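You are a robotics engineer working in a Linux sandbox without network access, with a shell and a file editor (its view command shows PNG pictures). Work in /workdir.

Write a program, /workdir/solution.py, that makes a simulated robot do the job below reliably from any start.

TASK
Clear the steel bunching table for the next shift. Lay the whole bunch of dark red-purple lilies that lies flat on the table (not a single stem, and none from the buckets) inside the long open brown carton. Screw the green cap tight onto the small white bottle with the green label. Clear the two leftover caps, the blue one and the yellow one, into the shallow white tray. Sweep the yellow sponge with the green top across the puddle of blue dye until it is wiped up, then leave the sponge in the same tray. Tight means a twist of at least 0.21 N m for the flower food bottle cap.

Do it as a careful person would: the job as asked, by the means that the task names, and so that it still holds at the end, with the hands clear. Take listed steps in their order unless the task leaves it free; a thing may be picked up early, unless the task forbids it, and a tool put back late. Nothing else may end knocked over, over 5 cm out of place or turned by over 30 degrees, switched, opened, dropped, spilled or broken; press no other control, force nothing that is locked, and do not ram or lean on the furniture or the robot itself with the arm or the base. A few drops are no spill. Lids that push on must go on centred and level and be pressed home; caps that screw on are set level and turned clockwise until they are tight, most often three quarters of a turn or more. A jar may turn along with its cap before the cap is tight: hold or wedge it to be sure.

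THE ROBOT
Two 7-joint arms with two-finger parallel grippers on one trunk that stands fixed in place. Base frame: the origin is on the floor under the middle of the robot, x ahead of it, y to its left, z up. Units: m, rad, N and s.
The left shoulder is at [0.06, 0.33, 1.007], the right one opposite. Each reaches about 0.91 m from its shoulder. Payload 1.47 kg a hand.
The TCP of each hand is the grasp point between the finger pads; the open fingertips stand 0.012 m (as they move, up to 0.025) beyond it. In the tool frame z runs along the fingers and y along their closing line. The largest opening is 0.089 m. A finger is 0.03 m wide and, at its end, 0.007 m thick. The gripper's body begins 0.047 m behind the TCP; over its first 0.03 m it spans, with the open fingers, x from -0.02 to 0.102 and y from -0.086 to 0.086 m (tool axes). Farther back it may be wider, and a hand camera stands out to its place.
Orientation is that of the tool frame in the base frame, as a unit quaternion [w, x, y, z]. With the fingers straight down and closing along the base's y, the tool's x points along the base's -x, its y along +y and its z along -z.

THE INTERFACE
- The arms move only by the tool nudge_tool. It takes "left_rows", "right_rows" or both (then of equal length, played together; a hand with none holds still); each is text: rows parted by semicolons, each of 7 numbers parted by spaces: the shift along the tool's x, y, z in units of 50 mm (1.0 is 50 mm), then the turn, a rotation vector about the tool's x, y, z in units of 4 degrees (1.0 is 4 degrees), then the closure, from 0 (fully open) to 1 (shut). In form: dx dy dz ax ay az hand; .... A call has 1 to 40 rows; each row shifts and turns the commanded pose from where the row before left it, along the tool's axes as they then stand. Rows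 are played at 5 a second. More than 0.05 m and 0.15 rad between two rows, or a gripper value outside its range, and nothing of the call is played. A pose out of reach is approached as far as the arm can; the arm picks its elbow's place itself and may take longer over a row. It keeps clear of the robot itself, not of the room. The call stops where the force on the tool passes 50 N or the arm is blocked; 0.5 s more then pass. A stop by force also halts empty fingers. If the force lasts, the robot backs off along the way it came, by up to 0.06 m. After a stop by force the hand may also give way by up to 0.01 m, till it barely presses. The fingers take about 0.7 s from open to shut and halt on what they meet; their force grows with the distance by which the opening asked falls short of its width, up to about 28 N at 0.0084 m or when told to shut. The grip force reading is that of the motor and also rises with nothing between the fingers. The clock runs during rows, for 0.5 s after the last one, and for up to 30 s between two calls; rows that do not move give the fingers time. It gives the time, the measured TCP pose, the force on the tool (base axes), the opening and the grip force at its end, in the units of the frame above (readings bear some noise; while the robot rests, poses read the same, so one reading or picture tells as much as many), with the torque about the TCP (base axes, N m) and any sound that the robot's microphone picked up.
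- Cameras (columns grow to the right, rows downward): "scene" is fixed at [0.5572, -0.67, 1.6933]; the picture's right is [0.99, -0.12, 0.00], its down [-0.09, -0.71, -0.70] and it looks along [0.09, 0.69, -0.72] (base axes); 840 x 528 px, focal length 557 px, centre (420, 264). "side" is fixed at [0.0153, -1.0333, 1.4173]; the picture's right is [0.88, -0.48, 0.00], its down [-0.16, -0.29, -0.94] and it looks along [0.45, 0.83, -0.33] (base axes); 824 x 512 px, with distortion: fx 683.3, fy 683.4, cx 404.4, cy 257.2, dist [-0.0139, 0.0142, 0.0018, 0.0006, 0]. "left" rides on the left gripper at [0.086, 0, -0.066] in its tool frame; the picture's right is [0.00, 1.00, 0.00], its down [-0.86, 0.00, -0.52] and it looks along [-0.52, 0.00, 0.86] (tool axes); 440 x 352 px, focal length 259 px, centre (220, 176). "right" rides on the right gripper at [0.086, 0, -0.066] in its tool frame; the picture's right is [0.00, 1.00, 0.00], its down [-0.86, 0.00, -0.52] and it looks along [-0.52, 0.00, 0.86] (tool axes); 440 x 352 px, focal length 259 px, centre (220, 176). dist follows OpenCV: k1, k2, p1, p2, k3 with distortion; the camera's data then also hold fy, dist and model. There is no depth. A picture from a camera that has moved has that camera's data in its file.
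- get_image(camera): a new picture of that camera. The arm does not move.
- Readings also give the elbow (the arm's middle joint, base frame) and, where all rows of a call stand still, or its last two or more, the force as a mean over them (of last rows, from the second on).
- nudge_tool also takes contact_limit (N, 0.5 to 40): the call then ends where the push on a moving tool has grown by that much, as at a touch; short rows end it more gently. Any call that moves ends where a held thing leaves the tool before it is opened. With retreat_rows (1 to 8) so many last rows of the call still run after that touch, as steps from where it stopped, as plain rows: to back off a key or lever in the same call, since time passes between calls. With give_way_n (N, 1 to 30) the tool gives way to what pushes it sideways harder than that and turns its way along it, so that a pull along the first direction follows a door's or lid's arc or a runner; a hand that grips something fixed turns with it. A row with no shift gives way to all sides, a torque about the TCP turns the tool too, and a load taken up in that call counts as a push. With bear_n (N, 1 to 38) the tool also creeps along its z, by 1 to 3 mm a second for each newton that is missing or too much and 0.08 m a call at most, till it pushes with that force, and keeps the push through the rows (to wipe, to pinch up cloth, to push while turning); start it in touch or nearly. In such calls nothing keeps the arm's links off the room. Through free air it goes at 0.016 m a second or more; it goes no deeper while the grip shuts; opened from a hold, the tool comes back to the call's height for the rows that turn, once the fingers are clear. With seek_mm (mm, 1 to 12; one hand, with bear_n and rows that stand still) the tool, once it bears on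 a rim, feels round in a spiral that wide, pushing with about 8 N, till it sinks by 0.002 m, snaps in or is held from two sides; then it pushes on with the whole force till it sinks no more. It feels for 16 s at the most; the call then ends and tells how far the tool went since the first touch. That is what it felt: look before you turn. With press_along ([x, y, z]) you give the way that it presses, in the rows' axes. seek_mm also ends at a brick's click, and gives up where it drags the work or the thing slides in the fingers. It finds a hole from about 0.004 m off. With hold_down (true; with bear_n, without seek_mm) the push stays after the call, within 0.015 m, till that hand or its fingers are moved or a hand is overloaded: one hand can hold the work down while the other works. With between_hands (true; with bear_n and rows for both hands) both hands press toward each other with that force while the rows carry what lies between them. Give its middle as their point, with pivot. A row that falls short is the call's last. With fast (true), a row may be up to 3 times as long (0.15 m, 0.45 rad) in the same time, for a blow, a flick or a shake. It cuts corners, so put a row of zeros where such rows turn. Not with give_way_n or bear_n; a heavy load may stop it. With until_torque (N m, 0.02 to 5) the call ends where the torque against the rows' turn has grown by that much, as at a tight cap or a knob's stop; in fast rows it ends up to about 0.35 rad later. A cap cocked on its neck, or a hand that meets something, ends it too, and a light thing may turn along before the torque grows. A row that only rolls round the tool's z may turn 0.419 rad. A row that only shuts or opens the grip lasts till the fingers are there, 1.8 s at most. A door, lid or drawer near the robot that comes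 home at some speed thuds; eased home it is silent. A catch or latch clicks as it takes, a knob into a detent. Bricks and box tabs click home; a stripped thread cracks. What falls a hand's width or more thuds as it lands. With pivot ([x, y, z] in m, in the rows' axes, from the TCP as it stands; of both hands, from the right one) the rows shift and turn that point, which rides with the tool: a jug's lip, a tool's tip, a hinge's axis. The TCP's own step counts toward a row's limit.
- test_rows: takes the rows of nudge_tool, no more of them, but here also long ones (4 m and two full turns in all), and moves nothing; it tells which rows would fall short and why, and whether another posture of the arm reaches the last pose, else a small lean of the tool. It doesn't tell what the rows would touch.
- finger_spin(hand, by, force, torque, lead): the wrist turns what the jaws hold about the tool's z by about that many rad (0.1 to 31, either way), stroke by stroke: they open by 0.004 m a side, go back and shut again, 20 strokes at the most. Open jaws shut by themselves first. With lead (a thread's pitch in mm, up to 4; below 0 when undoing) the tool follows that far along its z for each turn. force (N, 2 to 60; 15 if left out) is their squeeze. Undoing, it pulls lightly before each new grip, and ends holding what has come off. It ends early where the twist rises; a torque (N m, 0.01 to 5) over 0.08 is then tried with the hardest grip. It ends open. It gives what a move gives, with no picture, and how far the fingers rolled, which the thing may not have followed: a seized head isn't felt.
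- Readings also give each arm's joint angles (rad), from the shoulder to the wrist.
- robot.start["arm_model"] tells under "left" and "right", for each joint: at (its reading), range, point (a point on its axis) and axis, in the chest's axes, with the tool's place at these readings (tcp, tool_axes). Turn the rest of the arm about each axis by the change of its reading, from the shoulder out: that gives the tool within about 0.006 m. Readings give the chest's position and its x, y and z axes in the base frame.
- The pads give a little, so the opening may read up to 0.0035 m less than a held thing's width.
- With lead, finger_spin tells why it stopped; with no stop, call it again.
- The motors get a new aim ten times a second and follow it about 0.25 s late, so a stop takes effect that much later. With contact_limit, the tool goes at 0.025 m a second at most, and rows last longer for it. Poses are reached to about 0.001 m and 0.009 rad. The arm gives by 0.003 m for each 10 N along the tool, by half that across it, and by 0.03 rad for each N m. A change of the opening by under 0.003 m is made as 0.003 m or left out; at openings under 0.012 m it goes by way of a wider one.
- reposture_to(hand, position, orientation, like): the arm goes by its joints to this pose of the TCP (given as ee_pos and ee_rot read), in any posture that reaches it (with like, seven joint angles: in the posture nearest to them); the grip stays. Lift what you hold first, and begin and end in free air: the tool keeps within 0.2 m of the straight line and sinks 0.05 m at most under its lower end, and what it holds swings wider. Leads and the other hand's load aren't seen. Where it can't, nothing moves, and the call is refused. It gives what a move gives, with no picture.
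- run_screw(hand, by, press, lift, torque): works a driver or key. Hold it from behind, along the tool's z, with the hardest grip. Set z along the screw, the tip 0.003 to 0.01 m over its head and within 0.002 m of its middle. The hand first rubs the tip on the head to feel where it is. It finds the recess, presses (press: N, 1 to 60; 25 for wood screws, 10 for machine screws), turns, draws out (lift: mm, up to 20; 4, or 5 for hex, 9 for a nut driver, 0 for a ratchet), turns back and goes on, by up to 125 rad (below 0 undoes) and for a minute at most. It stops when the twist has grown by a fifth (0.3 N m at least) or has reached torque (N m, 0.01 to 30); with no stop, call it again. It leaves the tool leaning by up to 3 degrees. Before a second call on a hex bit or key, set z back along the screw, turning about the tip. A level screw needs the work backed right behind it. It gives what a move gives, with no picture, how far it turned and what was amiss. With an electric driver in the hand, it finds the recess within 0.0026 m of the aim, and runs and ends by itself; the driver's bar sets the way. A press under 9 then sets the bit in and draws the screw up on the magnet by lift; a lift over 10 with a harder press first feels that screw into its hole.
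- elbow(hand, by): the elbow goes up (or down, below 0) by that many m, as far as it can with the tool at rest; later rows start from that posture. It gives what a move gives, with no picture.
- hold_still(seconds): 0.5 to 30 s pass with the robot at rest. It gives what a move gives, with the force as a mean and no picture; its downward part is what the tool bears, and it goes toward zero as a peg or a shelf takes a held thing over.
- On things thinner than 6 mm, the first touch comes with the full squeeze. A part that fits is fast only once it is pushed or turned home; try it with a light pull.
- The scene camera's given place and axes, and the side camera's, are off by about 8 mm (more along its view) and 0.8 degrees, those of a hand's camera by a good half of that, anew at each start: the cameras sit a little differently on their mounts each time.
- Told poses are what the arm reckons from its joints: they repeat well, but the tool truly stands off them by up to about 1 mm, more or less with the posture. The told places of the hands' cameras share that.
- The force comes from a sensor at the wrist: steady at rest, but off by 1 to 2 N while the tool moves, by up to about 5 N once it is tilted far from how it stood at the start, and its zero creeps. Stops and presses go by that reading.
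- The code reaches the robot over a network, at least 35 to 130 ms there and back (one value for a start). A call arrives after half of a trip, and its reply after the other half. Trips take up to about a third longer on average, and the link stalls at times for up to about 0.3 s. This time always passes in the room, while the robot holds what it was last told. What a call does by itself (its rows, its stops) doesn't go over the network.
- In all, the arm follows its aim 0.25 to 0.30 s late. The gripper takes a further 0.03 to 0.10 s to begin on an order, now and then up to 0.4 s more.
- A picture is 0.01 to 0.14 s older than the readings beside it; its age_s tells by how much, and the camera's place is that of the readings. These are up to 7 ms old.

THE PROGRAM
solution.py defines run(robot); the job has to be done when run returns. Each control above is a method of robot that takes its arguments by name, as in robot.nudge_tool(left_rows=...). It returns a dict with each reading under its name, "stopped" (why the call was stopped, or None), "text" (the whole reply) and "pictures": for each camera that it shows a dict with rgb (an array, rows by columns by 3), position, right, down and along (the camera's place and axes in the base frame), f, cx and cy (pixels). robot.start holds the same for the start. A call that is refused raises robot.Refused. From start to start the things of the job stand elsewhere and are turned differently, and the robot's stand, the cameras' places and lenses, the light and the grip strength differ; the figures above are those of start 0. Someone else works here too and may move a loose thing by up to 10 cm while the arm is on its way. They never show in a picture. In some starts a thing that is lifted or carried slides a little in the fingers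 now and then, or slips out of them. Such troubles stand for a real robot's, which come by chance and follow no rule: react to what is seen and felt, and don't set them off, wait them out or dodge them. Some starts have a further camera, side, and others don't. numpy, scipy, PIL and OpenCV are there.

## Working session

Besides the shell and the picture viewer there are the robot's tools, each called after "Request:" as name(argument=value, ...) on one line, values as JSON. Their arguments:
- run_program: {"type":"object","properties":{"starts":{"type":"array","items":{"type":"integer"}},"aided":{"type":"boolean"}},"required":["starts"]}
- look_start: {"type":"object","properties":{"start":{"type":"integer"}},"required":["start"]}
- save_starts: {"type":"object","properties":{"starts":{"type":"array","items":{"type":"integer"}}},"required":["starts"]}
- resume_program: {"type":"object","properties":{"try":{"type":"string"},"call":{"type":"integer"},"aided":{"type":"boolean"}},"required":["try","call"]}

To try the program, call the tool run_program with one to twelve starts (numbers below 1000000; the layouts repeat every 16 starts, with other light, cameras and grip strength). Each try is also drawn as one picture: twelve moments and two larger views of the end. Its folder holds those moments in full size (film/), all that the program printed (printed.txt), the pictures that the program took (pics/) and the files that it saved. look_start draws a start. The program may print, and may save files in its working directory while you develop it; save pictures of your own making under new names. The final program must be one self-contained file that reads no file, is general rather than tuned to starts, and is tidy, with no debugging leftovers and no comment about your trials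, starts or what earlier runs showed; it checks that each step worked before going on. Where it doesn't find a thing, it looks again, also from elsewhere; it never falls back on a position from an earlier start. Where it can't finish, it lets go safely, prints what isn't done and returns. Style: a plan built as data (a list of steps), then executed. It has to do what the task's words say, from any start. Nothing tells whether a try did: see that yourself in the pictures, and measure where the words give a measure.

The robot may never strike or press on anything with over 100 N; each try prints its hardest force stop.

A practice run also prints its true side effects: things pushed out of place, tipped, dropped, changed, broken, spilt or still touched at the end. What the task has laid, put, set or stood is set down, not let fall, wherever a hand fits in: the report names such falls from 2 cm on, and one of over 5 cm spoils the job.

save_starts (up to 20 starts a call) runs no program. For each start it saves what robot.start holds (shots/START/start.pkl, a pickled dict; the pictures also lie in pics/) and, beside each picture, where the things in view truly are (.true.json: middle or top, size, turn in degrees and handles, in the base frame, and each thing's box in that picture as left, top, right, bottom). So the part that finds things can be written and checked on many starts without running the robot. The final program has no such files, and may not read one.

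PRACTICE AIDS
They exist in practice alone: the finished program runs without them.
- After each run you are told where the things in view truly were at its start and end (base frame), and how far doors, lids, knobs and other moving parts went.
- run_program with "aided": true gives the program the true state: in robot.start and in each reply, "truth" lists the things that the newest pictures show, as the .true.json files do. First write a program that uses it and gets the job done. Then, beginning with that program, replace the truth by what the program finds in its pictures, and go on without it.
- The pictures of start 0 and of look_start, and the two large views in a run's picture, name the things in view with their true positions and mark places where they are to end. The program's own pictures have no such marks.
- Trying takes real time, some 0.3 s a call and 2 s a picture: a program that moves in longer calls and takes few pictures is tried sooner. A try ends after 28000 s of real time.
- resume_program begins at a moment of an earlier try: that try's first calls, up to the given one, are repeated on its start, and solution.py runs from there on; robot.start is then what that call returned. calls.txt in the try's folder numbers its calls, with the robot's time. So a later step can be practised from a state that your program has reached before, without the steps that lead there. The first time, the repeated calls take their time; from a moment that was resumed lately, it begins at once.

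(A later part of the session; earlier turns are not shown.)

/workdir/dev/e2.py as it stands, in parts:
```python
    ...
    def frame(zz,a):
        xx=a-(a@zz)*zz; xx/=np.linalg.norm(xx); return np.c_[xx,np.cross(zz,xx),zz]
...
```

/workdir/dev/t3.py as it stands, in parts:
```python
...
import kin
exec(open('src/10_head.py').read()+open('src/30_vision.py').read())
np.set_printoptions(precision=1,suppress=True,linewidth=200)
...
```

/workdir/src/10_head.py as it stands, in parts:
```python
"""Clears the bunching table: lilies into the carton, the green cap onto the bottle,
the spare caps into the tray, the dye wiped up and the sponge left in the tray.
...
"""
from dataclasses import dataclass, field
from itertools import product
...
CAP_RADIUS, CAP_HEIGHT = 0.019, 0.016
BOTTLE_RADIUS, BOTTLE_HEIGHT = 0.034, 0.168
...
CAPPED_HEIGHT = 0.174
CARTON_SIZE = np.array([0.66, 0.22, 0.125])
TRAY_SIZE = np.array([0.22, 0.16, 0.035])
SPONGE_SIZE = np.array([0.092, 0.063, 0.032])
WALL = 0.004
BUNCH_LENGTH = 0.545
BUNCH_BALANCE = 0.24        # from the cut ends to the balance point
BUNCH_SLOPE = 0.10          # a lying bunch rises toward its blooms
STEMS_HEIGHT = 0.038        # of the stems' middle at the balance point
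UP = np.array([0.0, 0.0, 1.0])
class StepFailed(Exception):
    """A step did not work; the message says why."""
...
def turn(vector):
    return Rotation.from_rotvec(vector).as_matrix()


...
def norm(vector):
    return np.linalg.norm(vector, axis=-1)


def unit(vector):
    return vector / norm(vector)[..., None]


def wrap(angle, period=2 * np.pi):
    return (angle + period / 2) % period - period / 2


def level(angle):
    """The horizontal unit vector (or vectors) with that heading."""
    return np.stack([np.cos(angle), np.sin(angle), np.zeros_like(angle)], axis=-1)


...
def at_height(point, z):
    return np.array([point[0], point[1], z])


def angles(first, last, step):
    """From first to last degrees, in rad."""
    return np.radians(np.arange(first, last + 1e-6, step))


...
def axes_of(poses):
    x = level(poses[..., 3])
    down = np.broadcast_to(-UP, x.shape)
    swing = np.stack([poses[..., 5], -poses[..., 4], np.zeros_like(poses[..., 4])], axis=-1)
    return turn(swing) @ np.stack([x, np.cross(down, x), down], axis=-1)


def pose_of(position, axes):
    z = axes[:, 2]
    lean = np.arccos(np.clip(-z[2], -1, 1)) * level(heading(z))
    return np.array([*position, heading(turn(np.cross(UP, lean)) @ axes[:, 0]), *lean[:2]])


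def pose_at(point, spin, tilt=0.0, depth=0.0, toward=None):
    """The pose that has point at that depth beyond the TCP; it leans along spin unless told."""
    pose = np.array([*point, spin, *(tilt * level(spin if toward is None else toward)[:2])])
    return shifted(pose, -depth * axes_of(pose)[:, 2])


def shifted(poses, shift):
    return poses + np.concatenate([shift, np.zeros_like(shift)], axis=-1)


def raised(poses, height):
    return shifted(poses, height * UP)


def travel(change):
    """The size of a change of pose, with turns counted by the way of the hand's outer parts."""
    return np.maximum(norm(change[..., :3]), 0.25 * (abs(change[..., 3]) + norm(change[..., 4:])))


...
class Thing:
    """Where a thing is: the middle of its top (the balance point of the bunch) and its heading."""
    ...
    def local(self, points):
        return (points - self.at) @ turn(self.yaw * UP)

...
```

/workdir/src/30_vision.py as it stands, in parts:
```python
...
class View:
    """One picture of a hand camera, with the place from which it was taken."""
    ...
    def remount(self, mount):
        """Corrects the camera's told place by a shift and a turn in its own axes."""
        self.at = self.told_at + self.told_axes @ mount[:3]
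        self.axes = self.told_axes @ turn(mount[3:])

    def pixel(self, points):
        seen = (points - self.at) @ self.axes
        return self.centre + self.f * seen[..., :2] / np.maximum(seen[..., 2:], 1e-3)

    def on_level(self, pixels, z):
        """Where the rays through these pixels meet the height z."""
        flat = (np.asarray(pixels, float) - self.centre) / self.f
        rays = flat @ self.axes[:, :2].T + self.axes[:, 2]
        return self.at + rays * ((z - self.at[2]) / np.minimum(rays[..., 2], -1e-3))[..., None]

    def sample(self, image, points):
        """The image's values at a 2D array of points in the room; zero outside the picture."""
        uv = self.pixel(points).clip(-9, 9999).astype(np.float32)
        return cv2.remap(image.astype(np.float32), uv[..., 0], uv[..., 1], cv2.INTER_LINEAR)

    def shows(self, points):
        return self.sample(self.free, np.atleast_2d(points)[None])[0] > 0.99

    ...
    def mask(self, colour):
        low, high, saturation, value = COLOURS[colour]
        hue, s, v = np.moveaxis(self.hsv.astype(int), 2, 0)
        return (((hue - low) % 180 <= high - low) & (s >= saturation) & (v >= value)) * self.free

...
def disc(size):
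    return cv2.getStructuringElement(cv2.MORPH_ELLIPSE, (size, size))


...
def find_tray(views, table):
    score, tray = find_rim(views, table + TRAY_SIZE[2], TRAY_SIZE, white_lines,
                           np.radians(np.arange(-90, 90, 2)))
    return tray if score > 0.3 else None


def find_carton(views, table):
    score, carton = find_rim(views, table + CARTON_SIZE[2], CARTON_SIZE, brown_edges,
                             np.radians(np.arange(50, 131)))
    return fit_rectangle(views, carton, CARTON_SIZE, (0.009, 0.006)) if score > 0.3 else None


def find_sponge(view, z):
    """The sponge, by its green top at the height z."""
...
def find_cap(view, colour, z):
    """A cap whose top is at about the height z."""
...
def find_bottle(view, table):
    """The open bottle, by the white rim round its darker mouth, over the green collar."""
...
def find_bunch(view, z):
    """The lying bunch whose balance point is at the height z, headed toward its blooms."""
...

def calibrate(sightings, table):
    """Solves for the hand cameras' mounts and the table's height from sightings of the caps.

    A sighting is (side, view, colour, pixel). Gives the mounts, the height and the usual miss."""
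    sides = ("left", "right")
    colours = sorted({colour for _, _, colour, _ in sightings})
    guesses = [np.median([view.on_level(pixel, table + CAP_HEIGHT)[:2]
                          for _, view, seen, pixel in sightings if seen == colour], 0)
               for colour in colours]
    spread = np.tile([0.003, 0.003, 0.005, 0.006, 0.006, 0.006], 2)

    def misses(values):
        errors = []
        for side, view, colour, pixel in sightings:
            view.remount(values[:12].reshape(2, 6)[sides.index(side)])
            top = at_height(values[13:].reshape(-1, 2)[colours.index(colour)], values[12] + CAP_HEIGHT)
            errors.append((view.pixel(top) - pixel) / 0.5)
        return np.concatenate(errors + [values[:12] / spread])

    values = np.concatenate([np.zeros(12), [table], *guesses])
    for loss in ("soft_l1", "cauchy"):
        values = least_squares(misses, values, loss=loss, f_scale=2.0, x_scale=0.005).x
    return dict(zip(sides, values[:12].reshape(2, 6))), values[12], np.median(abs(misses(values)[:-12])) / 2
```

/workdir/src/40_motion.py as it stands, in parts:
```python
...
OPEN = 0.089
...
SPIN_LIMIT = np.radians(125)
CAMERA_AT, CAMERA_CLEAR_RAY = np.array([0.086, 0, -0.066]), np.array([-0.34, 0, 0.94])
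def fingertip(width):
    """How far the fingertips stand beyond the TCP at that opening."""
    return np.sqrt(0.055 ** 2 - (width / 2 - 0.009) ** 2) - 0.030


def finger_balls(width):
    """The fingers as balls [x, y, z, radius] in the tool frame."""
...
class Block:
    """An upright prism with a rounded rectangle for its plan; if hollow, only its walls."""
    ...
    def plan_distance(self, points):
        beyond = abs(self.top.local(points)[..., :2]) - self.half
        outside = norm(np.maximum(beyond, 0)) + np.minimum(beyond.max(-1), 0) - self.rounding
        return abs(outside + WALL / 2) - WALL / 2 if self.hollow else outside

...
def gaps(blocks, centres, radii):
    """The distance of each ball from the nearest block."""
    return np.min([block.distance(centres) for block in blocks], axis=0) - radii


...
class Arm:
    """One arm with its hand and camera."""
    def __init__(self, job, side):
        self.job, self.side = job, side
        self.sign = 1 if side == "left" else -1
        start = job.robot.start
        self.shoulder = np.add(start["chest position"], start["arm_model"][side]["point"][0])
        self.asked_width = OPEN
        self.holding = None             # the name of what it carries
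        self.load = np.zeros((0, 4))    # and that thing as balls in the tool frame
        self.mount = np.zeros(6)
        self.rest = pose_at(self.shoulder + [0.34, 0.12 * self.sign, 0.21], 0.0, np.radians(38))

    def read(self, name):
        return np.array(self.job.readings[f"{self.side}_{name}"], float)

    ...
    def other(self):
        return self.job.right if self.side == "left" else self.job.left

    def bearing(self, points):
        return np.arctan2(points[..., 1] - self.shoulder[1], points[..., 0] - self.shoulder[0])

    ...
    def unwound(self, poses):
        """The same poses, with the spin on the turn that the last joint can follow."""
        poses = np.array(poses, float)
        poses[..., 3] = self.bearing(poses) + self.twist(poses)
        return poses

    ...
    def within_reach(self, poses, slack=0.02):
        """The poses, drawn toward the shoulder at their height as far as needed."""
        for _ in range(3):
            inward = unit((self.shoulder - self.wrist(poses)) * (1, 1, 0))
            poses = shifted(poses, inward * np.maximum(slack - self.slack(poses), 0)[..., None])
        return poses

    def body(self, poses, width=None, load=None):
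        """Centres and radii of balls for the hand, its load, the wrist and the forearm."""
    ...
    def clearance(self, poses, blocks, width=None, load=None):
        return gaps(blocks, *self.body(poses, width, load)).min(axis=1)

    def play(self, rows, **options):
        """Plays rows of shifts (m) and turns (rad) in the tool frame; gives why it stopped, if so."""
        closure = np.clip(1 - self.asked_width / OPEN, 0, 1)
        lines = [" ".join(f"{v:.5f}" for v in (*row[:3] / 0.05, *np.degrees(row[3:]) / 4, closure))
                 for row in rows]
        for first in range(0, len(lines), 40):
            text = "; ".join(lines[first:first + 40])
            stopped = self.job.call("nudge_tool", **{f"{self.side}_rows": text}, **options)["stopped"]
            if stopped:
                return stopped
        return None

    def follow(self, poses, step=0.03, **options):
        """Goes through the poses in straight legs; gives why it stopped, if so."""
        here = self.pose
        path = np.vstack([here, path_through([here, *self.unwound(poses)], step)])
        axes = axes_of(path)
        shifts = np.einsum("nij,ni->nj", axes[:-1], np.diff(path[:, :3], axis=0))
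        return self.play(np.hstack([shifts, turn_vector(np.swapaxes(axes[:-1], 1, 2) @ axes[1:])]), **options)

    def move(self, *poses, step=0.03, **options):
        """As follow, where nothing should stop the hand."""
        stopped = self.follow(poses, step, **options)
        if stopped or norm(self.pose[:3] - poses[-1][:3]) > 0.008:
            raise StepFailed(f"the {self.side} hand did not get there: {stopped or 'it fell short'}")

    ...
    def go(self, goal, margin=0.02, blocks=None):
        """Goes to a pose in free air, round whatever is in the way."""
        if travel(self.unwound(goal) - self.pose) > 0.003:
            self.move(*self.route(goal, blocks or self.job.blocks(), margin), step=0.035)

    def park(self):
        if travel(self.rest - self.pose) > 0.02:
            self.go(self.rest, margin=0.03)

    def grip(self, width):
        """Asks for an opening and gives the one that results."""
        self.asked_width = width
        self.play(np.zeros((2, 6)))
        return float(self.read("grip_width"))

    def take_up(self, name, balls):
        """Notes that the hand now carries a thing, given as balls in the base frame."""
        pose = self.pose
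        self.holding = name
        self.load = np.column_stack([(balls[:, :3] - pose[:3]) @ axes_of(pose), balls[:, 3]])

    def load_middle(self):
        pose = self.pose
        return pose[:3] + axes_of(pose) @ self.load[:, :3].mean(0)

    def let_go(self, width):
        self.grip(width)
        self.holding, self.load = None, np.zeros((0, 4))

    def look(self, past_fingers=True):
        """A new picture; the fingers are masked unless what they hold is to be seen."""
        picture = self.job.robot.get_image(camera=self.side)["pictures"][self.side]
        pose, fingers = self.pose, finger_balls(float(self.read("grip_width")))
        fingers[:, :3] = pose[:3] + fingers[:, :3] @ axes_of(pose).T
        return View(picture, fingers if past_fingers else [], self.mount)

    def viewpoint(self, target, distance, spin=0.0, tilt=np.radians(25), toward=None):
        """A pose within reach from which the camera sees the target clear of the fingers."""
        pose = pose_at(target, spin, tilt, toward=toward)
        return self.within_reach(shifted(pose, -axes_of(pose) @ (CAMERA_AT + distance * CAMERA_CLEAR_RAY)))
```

View /workdir/out/m.png

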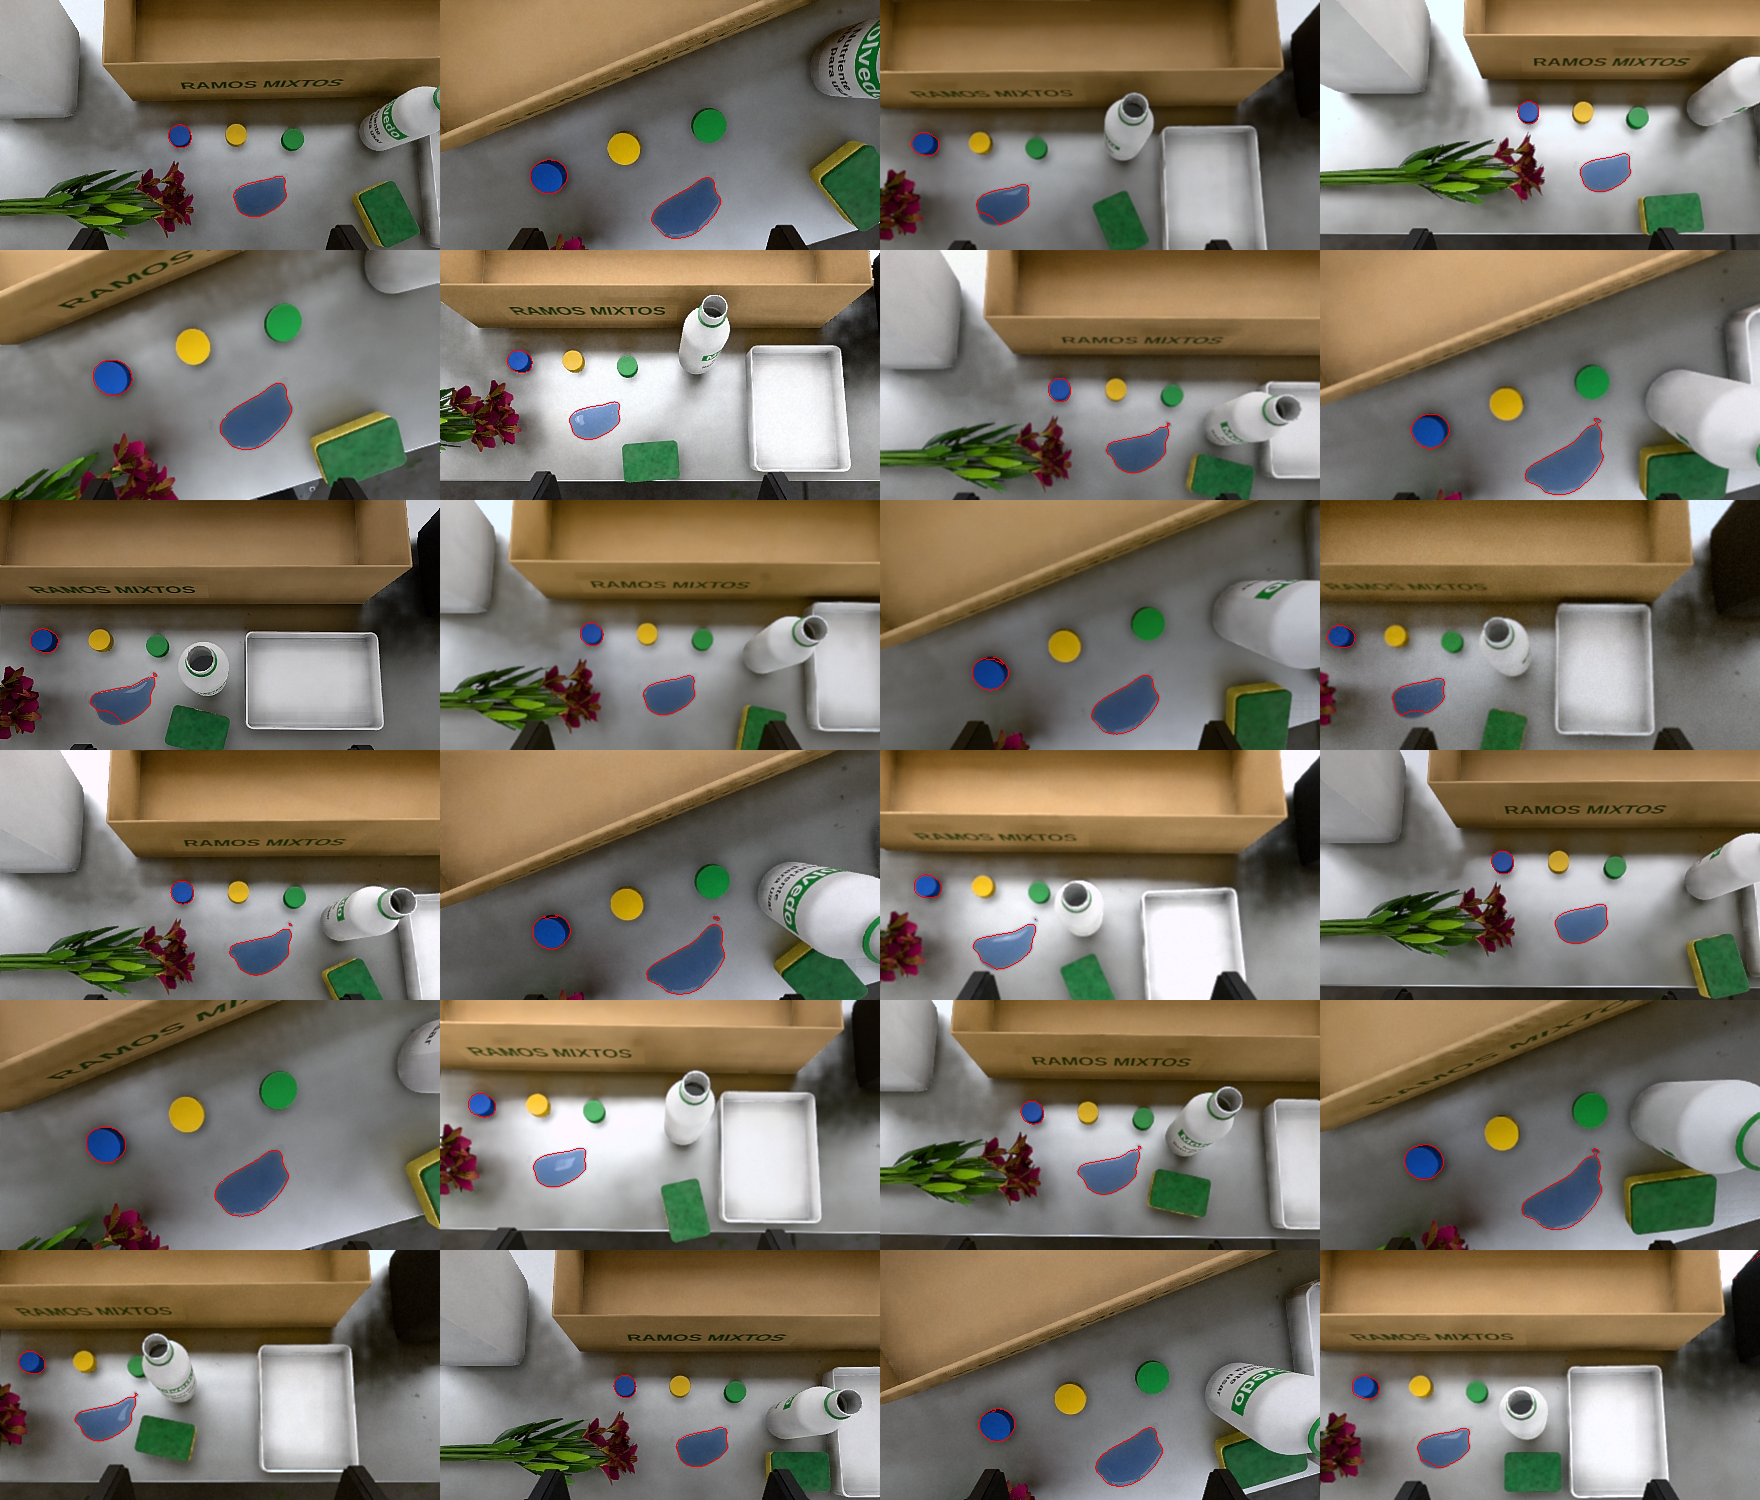

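```bash
cd /workdir; python3 - <<'E'
import re
p='src/10_head.py'; s=open(p).read()
s=s.replace('''def pose_at(point, spin, tilt=0.0, depth=0.0, toward=None):
    """The pose that has point at that depth beyond the TCP; it leans along spin unless told."""
    pose = np.array([*point, spin, *(tilt * level(spin if toward is None else toward)[:2])])
    return shifted(pose, -depth * axes_of(pose)[:, 2])
''','''def pose_at(point, spin, tilt=0.0, offset=(0, 0, 0), toward=None):
    """The pose that has point at that offset in the tool frame; it leans along spin unless told."""
    pose = np.array([*point, spin, *(tilt * level(spin if toward is None else toward)[:2])])
    return shifted(pose, -axes_of(pose) @ offset)


def swung(pose, pivot, angle):
    """The pose, turned about the vertical through pivot."""
    spin = turn(angle * UP)
    return np.array([*(pivot + spin @ (pose[:3] - pivot)), pose[3] + angle, *(spin[:2, :2] @ pose[4:])])
''')
s=s.replace("from dataclasses import dataclass, field","from dataclasses import dataclass")
s=s.replace("WALL = 0.004\n","WALL = 0.004                # of the carton and the tray, and their floors\n")
open(p,'w').write(s)

p='src/30_vision.py'; s=open(p).read()
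s=s.replace('''def calibrate(sightings, table):''','''def stems_offset(view, bunch, first, last):
    """How far to the side of their expected line the stems lie, along that stretch of it."""
    along, across = np.meshgrid(np.linspace(first, last, 30), np.linspace(-0.05, 0.05, 101))
    points = bunch.place(np.dstack([along, across, BUNCH_SLOPE * along]))
    stems = across[view.sample(view.mask("stem"), points) > 0.5]
    return np.median(stems) if len(stems) > 200 and stems.std() < 0.014 else None


def coloured_points(view, colour, z):
    rows, columns = np.nonzero(cv2.morphologyEx(view.mask(colour), cv2.MORPH_OPEN, disc(3)))
    return view.on_level(np.column_stack([columns, rows]), z)


def calibrate(sightings, table):''')
open(p,'w').write(s)

p='src/40_motion.py'; s=open(p).read()
s=s.replace('''        pose = pose_at(target, spin, tilt, toward=toward)
        return self.within_reach(shifted(pose, -axes_of(pose) @ (CAMERA_AT + distance * CAMERA_CLEAR_RAY)))
''','''        return self.within_reach(pose_at(target, spin, tilt, CAMERA_AT + distance * CAMERA_CLEAR_RAY, toward))
''')
s=s.replace('''    def play(self, rows, **options):''','''    def above(self, poses, height):
        return self.within_reach(raised(poses, height), 0.008)

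    def ease(self, poses, blocks, width, heights=(0.03, 0.06), load=None):
        """How roomy and reachable the poses and the way down to them are; -inf where they won't do."""
        poses = np.atleast_2d(poses)
        stages = [poses] + [self.above(poses, height) for height in heights]
        room = np.min([self.clearance(stage, blocks, width, load) for stage in stages], axis=0)
        slack, twist = self.slack(poses), abs(self.twist(poses))
        score = np.minimum(room, 0.02) + 0.4 * np.minimum(slack, 0.03) - 0.002 * twist ** 2
        return np.where((room > 0.004) & (slack > 0.005) & (twist < SPIN_LIMIT), score, -np.inf)

    def play(self, rows, **options):''')
s=s.replace('''        self.holding = name
''','''        self.holding, self.taken_at = name, pose
''')
s=s.replace('''        self.mount = np.zeros(6)
''','''        self.taken_at = None
        self.mount = np.zeros(6)
''')
s=s.replace('''    def let_go(self, width):
        self.grip(width)
        self.holding, self.load = None, np.zeros((0, 4))
''','''    def feels_load(self):
        return self.read("grip_width") > self.asked_width + 0.001

    def let_go(self, width):
        self.grip(width)
        self.holding, self.load = None, np.zeros((0, 4))

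    def lower(self, pose, force=2.5, beyond=0.006):
        """Goes down to where the load should touch, and feels for it; gives the height still left."""
        if not self.follow([raised(pose, 0.005)], contact_limit=force + 1.5):
            self.follow([raised(pose, -beyond)], step=0.0012, contact_limit=force)
        if not self.feels_load():
            raise StepFailed(f"the {self.holding} slipped out")
        return self.pose[2] - pose[2]

    def set_down(self, pose, width):
        if self.lower(pose) > 0.012:
            raise StepFailed(f"the {self.holding} met something on the way down")
        self.let_go(width)
        self.move(self.above(self.pose, 0.06))
''')
open(p,'w').write(s)
E
cat > src/50_job.py <<'E'

# ---------------------------------------------------------------- the table

CAPS = ("green cap", "blue cap", "yellow cap")
SMALL_THINGS = CAPS + ("bottle", "sponge", "tray")
USUAL_TABLE_HEIGHT = 0.86   # where the calibration begins


def best_of(options, scores, trouble):
    if not len(options) or not np.isfinite(np.max(scores)):
        raise StepFailed(trouble)
    return options[int(np.argmax(scores))]


class Job:
    """The robot, and what it knows of the table."""

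    def __init__(self, robot):
        self.robot, self.readings = robot, dict(robot.start)
        self.left, self.right = Arm(self, "left"), Arm(self, "right")
        self.table = USUAL_TABLE_HEIGHT
        self.things = {}
        self.buckets = []
        self.carton_drawn_by = 0.0
        self.bottle_capped = False
        self.cap_tight = False

    def call(self, control, **arguments):
        reply = getattr(self.robot, control)(**arguments)
        self.readings.update(reply)
        return reply

    def shapes(self, name):
        thing = self.things[name]
        if name == "bunch":
            return [Block(Thing(thing.place([-0.09, 0, 0.02]), thing.yaw), (0.15, 0), 0.016),
                    Block(Thing(thing.place([0.18, 0, 0.09]), thing.yaw), (0.07, 0), 0.06)]
        if name == "bottle":
            return [Block(Thing(thing.at - 0.025 * UP), rounding=BOTTLE_RADIUS),
                    Block(Thing(thing.at + 0.01 * self.bottle_capped * UP), rounding=CAP_RADIUS)]
        if name in CAPS:
            return [Block(thing, rounding=CAP_RADIUS)]
        size = {"carton": CARTON_SIZE, "tray": TRAY_SIZE, "sponge": SPONGE_SIZE}[name]
        return [Block(thing, size[:2] / 2, hollow=name != "sponge")]

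    def blocks(self, *without):
        """All that a hand must keep off, without the named things and those that are carried."""
        without += (self.left.holding, self.right.holding)
        blocks = [block for name in self.things if name not in without for block in self.shapes(name)]
        if "table" not in without:
            top = self.table + (0 if "bottle" in self.things else CAPPED_HEIGHT)
            blocks.append(Block(Thing(np.array([0.9, 0, top])), (0.6, 1.0)))
        return blocks + self.buckets

    def keep_off_buckets(self):
        """Marks the room beyond both ends of the carton, where the buckets with their flowers stand."""
        carton = self.things["carton"]
        self.buckets = [Block(Thing(carton.place([0.6 * end, 0, top]), carton.yaw), half, 0.03, height)
                        for end in (1, -1)
                        for top, half, height in ((0.175, (0.165, 0.135), 0.4), (0.435, (0.215, 0.185), 0.28))]

    def in_tray(self, point):
        return "tray" in self.things and np.all(abs(self.things["tray"].local(point))[:2] < TRAY_SIZE[:2] / 2)

    def find(self, name, view):
        if name == "bunch":
            return find_bunch(view, self.table + STEMS_HEIGHT)
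        if name == "tray":
            return find_tray([view], self.table)
        if name == "bottle":
            cap = self.bottle_capped and find_cap(view, "green", self.table + CAPPED_HEIGHT)
            return Thing(at_height(cap.at, self.table + BOTTLE_HEIGHT)) if cap else find_bottle(view, self.table)
        for floor in (self.table, self.table + WALL):
            thing = (find_sponge(view, floor + SPONGE_SIZE[2]) if name == "sponge"
                     else find_cap(view, name.split()[0], floor + CAP_HEIGHT))
            if not thing or not self.in_tray(thing.at):
                break
        return thing

    def note(self, view, names=SMALL_THINGS):
        """Notes where the named things are in this picture; gives the names of those that it shows."""
        found = {name: self.find(name, view) for name in names
                 if name not in (self.left.holding, self.right.holding)}
        self.things.update({name: thing for name, thing in found.items() if thing})
        return [name for name, thing in found.items() if thing]

    def look_from(self, arm, pose):
        if not arm.other.holding:
            arm.other.park()
        arm.go(pose)
        return arm.look()

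    def overview(self, arm, y=None, x=0.52):
        point = [x, 0.12 * arm.sign if y is None else y, self.table + 0.36]
        return arm.within_reach(pose_at(point, 0.0, np.radians(38)))

    def carton_viewpoint(self, arm):
        point = self.things["carton"].at + [-0.17, 0.1 * arm.sign, 0.215]
        return arm.within_reach(pose_at(point, 0.0, np.radians(42)))

    def viewpoints(self, name):
        """Places from which to look for a thing, the likeliest first."""
        y = self.things[name].at[1] if name in self.things else 0.0
        if name == "bunch":
            return [(self.left, self.overview(self.left, at, x))
                    for at, x in ((y - 0.04, 0.44), (y + 0.08, 0.44), (y - 0.16, 0.48), (0.45, 0.42), (0.15, 0.55))]
        near = self.left if y > 0.1 else self.right
        return [(arm, self.overview(arm, at * arm.sign, x))
                for at, x in ((0.12, 0.52), (0.0, 0.6), (0.25, 0.52), (0.05, 0.42)) for arm in (near, near.other)]

    def locate(self, name):
        """Looks for a thing from one place after another, and notes the others on the way."""
        for arm, pose in self.viewpoints(name):
            if not arm.holding and arm.clearance(pose, self.blocks())[0] > 0.02:
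                if name in self.note(self.look_from(arm, pose), {name, *SMALL_THINGS}):
                    return self.things[name]
        raise StepFailed(f"the {name} is not to be seen")

    def has_moved(self, name, view, by):
        """Looks at a thing again. Gives whether it lies otherwise now, and None if it isn't in view."""
        before = self.things[name]
        if not self.note(view, [name]):
            return None
        now = self.things[name]
        return bool(norm((now.at - before.at)[:2]) + 0.03 * abs(wrap(now.yaw - before.yaw, np.pi)) > by)


def survey(job):
    """Finds everything, and calibrates the hand cameras on the caps."""
    arms = (job.right, job.left)
    for arm in arms:
        arm.park()
    views = [(arm, arm.look()) for arm in arms]
    carton_views = []
    for arm in arms:
        views.append((arm, job.look_from(arm, job.overview(arm))))
        job.note(views[-1][1])
        carton = job.things.get("carton") or find_carton([view for _, view in views], job.table)
        caps = [job.things[name].at for name in CAPS if name in job.things] or [job.locate(CAPS[0]).at]
        if not carton:
            raise StepFailed("the carton is not to be seen")
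        job.things["carton"] = carton
        job.keep_off_buckets()
        carton_views.append(job.look_from(arm, job.carton_viewpoint(arm)))
        views.append((arm, carton_views[-1]))
        middle = np.mean(caps, axis=0)
        ahead = arm.bearing(middle)
        for spin, tilt, toward in np.radians([(0, 45, 0), (-85, 22, -40), (0, 12, 0), (85, 22, 40)]):
            pose = arm.viewpoint(middle, 0.3, ahead + spin, tilt, ahead + toward)
            if arm.clearance(pose, job.blocks())[0] > 0.015:
                views.append((arm, job.look_from(arm, pose)))

    sightings = [(arm.side, view, colour, view.pixel(cap.at))
                 for (arm, view), colour in product(views, ("green", "blue", "yellow"))
                 if (cap := find_cap(view, colour, job.table + CAP_HEIGHT))]
    mounts, table, miss = calibrate(sightings, job.table)
    if len(sightings) < 12 or miss > 0.8:
        raise StepFailed("the pictures of the caps do not agree")
    job.table = table
    for arm, view in views:
        arm.mount = mounts[arm.side]
        view.remount(arm.mount)
        job.note(view, SMALL_THINGS + ("bunch",))
    carton = find_carton(carton_views, job.table)
    if not carton:
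        raise StepFailed("the carton is not to be seen")
    job.things["carton"] = carton
    job.keep_off_buckets()

E
cat > src/60_bunch.py <<'E'

# ---------------------------------------------------------------- the bunch

STEMS_OPENING, STEMS_RELEASE = 0.064, 0.042
STEMS_DEPTH = 0.008         # of the stems beyond the TCP
GENTLE_GAP = 0.012          # the most that may be left under the bunch when it is let go
FINGER_HALF_WIDTH = 0.015


@dataclass
class Lay:
    """A way to lay the bunch: where and at what pitch it is held, and how low that gets it."""
    behind: float
    pitch: float
    pose: np.ndarray
    gap: float


def stems_direction(bunch):
    return unit(level(bunch.yaw) + BUNCH_SLOPE * UP)


def bunch_balls(bunch):
    along = np.linspace(0.015, BUNCH_LENGTH - 0.05, 20) - BUNCH_BALANCE
    return np.column_stack([bunch.at + along[:, None] * stems_direction(bunch),
                            np.interp(along, (0, 0.25), (0.015, 0.058))])


def stems_pose(bunch, behind, pitch, roll):
    """The pose that holds the stems so far behind the balance point, the camera toward the blooms."""
    direction = stems_direction(bunch)
    side = unit(np.cross(direction, UP))
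    axes = np.column_stack([direction, side, np.cross(direction, side)]) @ turn([roll, 0, 0]) @ turn([0, pitch, 0])
    return pose_of(bunch.at - behind * direction - STEMS_DEPTH * axes[:, 2], axes)


def lowest_lay(job, behind, pitches):
    """The lowest that the left hand gets the bunch into the carton with such a hold."""
    arm, carton = job.left, job.things["carton"]
    blocks = job.blocks("table", "bunch", "tray", "sponge", *CAPS)
    resting = WALL + STEMS_HEIGHT - CARTON_SIZE[2]

    def laid(values):
        along, across, gap, yaw, pitch, roll, _ = values
        bunch = Thing(carton.place([along, across, resting + gap]), carton.yaw + np.pi + yaw)
        return bunch_balls(bunch), stems_pose(bunch, behind, pitch, roll)

    def margins(values):
        balls, pose = laid(values)
        inside = CARTON_SIZE[:2] / 2 - WALL - abs(carton.local(balls[:, :3]))[:, :2] - balls[:, 3:]
        return np.concatenate([inside[[0, -1]].ravel() - 0.010, gaps(blocks, *arm.body(pose, STEMS_RELEASE, balls[:0]))[0],
                               [arm.slack(pose)]]) - values[6]

    bounds = [(-0.1, 0.1), (-0.1, 0.1), (0, 0.2), (-0.3, 0.3), pitches, (0, 1.0), (0.004, 0.012)]
    answers = [minimize(lambda v: v[2] - v[6] + 0.004 * v[4] ** 2, [0.04, across, 0.08, 0, pitches[1], roll, 0.004],
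                        bounds=bounds, constraints={"type": "ineq", "fun": margins}).x
               for across, roll in ((0.03, 0.45), (0, 0.6), (-0.02, 0.8))]
    answers = [values for values in answers if margins(values).min() > -0.001]
    best = best_of(answers, [values[6] - values[2] for values in answers], "the carton is out of reach")
    return Lay(behind, best[4], laid(best)[1], best[2])


def choose_lay(job):
    """Of the holds that can lay the bunch gently, the nearest to its balance point."""
    lays = []
    for behind, pitch in ((0.0, 0.43), (0.03, 0.43), (0.06, 0.1), (0.09, 0.1)):
        lays.append(lowest_lay(job, behind, (0.0, pitch)))
        if lays[-1].gap < GENTLE_GAP / 2:
            break
    return min(lays, key=lambda lay: lay.gap)


def see_carton(job, both=False):
    arms = (job.right, job.left) if both else (job.left,)
    views = [job.look_from(arm, job.carton_viewpoint(arm)) for arm in arms]
    carton = find_carton(views, job.table)
    if not carton and both:
        raise StepFailed("the carton is not to be seen")
    if not carton:
        return see_carton(job, both=True)
    job.things["carton"] = carton
    return views[-1]


def nudge_carton(job, by):
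    """Draws the carton's left end nearer with the shut fingers or, below zero, pushes it away."""
    arm, carton = job.left, job.things["carton"]
    away = carton.yaw - np.pi / 2
    spot = np.array([CARTON_SIZE[0] / 3, CARTON_SIZE[1] / 2, 0])
    if by > 0:
        touch = pose_at(carton.place(spot - [0, WALL, 0]), away, np.radians(28), (-FINGER_HALF_WIDTH, 0, 0))
    else:
        touch = pose_at(carton.place(spot - 0.03 * UP), away, np.radians(50), (FINGER_HALF_WIDTH, 0, fingertip(0.02)))
    clear = 0.012 * np.sign(by) * level(away)
    start, end = shifted(touch, clear), shifted(touch, -by * level(away))
    arm.grip(0.02)
    arm.go(raised(start, 0.045))
    arm.move(start, contact_limit=3)
    arm.follow([end], contact_limit=8)
    arm.move(shifted(arm.pose, clear), raised(shifted(arm.pose, clear), 0.05))
    arm.grip(OPEN)
    see_carton(job)
    job.carton_drawn_by += (carton.place(spot) - job.things["carton"].place(spot)) @ level(away)


def room_to_draw(job):
    """How far the carton's left end can come nearer before its wall meets something."""
    carton = job.things["carton"]
    along = np.linspace(-0.5, 0.5, 67) * CARTON_SIZE[0]
    share = 0.15 + 0.85 * (along / CARTON_SIZE[0] + 0.5) / (1 / 3 + 0.5)
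    blocks = job.blocks("table", "carton")
    for by in np.arange(0.04 - job.carton_drawn_by, 0.008, -0.002):
        wall = np.column_stack([along, CARTON_SIZE[1] / 2 + by * share, np.full_like(along, 0.01 - CARTON_SIZE[2])])
        if gaps(blocks, carton.place(wall), 0).min() > 0.005:
            return by
    return 0.0


def take_bunch(job, lay):
    arm = job.left
    for _ in range(4):
        bunch = job.locate("bunch")
        poses = np.array([stems_pose(bunch, lay.behind, lay.pitch, roll) for roll in angles(0, 30, 5)])
        ease = arm.ease(poses, job.blocks("table", "bunch"), STEMS_OPENING, (0.07, 0.14))
        pose = best_of(poses, ease - 0.01 * abs(angles(0, 30, 5) - 0.17), "there is no room to take the bunch")
        arm.grip(STEMS_OPENING)
        arm.go(arm.above(pose, 0.07))
        aside = stems_offset(arm.look(), bunch, -lay.behind - 0.06, -lay.behind)
        if aside is None or abs(aside) > 0.01:
            continue
        bunch.at = bunch.place([0, aside, 0])
        pose = shifted(pose, aside * level(bunch.yaw + np.pi / 2))
        if not arm.follow([pose], contact_limit=4) and 0.018 < arm.grip(0) < 0.036:
            arm.take_up("bunch", bunch_balls(bunch))
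            return
        arm.grip(STEMS_OPENING)
        arm.move(arm.above(pose, 0.07))
    raise StepFailed("the fingers did not get the stems")


def lay_bunch(job):
    arm = job.left
    lay = choose_lay(job)
    for _ in range(2):
        if lay.gap > GENTLE_GAP and room_to_draw(job):
            nudge_carton(job, room_to_draw(job))
            lay = choose_lay(job)
    if lay.gap > 0.04:
        raise StepFailed("the carton is too far away to lay the bunch in it")
    take_bunch(job, lay)
    arm.move(raised(arm.pose, 0.03), step=0.01)
    arm.go(arm.above(lay.pose, 0.125 - lay.gap))
    arm.move(arm.above(lay.pose, 0.06), step=0.015)
    if arm.lower(lay.pose) + lay.gap > 0.04:
        raise StepFailed("the bunch met something on the way down")
    arm.let_go(STEMS_RELEASE)
    del job.things["bunch"]
    out = shifted(arm.pose, -0.04 * axes_of(arm.pose)[:, 2] + 0.01 * UP)
    arm.move(out, arm.above(out, 0.09), step=0.015)
    arm.grip(OPEN)


def bunch_in_carton(job):
    view, carton = see_carton(job), job.things["carton"]
    inside = [np.all(abs(carton.local(coloured_points(view, colour, carton.at[2])))[:, :2] < CARTON_SIZE[:2] / 2, 1)
              for colour in ("bloom", "stem")]
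    return inside[0].sum() > 100 and inside[1].sum() > 500


def return_carton(job):
    if not carton_in_place(job):
        nudge_carton(job, -job.carton_drawn_by)


def carton_in_place(job):
    return job.carton_drawn_by < 0.01

E
cat > src/70_caps.py <<'E'

# ---------------------------------------------------------------- taking small things

CAP_OPENING, CAP_GRIP = 0.058, 0.033
SPONGE_OPENING, SPONGE_GRIP = 0.075, 0.045


def low_grasp(point, spin, tilt, width):
    """The pose whose fingertips reach down to just that point, with the pads over it."""
    corner = point - level(spin) * FINGER_HALF_WIDTH * (1 - tilt / np.radians(55))
    return pose_at(corner, spin, tilt, (-FINGER_HALF_WIDTH, 0, fingertip(width)))


def balls_of(name, thing):
    """A cap or the sponge as balls in the base frame."""
    if name == "sponge":
        radius = 0.008
        offsets = [np.multiply(corner, SPONGE_SIZE / 2 - radius) * (1.05, 1.05, 1) - SPONGE_SIZE[2] / 2 * UP
                   for corner in product((-1, 0, 1), (-1, 0, 1), (-1, 1))]
    else:
        radius = CAP_HEIGHT / 2
        offsets = (CAP_RADIUS - radius) * level(angles(0, 300, 60)) - radius * UP
    return np.column_stack([thing.place(offsets), np.full(len(offsets), radius)])


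def carried(arm, pose, middle, places, twists):
    """The poses that bring a held thing's middle to these places, keeping it level."""
    return np.array([shifted(swung(pose, middle, arm.bearing(place) + twist - pose[3]), place - middle)
                     for place in places for twist in twists])


def cap_grasp(job, name, places):
    """The arm and the pose that take a cap best, and can bring its top to one of the places."""
    top, blocks = job.things[name].at, job.blocks("table", name)
    options, scores = [], []
    for arm, tilt in product((job.left, job.right), angles(10, 50, 5)):
        poses = np.array([low_grasp(top - (CAP_HEIGHT - 0.003) * UP, arm.bearing(top) + twist, tilt, 2 * CAP_RADIUS)
                          for twist in angles(-105, 105, 15)])
        here = arm.ease(poses, blocks, CAP_OPENING)
        there = arm.ease(carried(arm, poses[0], top, places, angles(-60, 60, 20)), blocks, CAP_OPENING)
        options.append((arm, poses[here.argmax()]))
        scores.append(here.max() + there.max() - 0.02 * abs(tilt - 0.3))
    return best_of(options, scores, f"there is no room to take the {name}")


def sponge_grasp(job):
    """The right hand's best pose across the sponge's short side."""
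    arm, sponge = job.right, job.things["sponge"]
    holds = np.array(list(product((sponge.yaw, sponge.yaw + np.pi), angles(15, 55, 8), (0, 0.01, 0.02))))
    poses = np.array([low_grasp(sponge.at - 0.024 * UP - back * level(spin), spin, tilt, SPONGE_GRIP)
                      for spin, tilt, back in holds])
    ease = arm.ease(poses, job.blocks("table", "sponge"), SPONGE_OPENING)
    return arm, best_of(poses, ease - holds @ (0, 0.015, 0.5), "there is no room to take the sponge")


def take(job, name, choose_grasp, opening, grip):
    """Takes a cap or the sponge, looking again on the way in case it was moved; gives the arm."""
    job.locate(name)
    for _ in range(6):
        arm, pose = choose_grasp()
        expected = job.things[name].at
        arm.other.park()
        arm.asked_width = opening
        arm.go(arm.above(pose, 0.06))
        moved = job.has_moved(name, arm.look(), 0.006)
        if moved is None:
            job.locate(name)
        if moved is not False:
            continue
        pose = shifted(pose, job.things[name].at - expected)
        if not arm.follow([raised(pose, 0.02), pose], contact_limit=3):
            arm.grip(grip)
            if arm.feels_load():
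                arm.take_up(name, balls_of(name, job.things[name]))
                arm.move(raised(pose, 0.015), step=0.01)
                return arm
            arm.grip(opening)
        arm.move(arm.above(pose, 0.06))
    raise StepFailed(f"the fingers did not get the {name}")


def take_cap(job, name, places):
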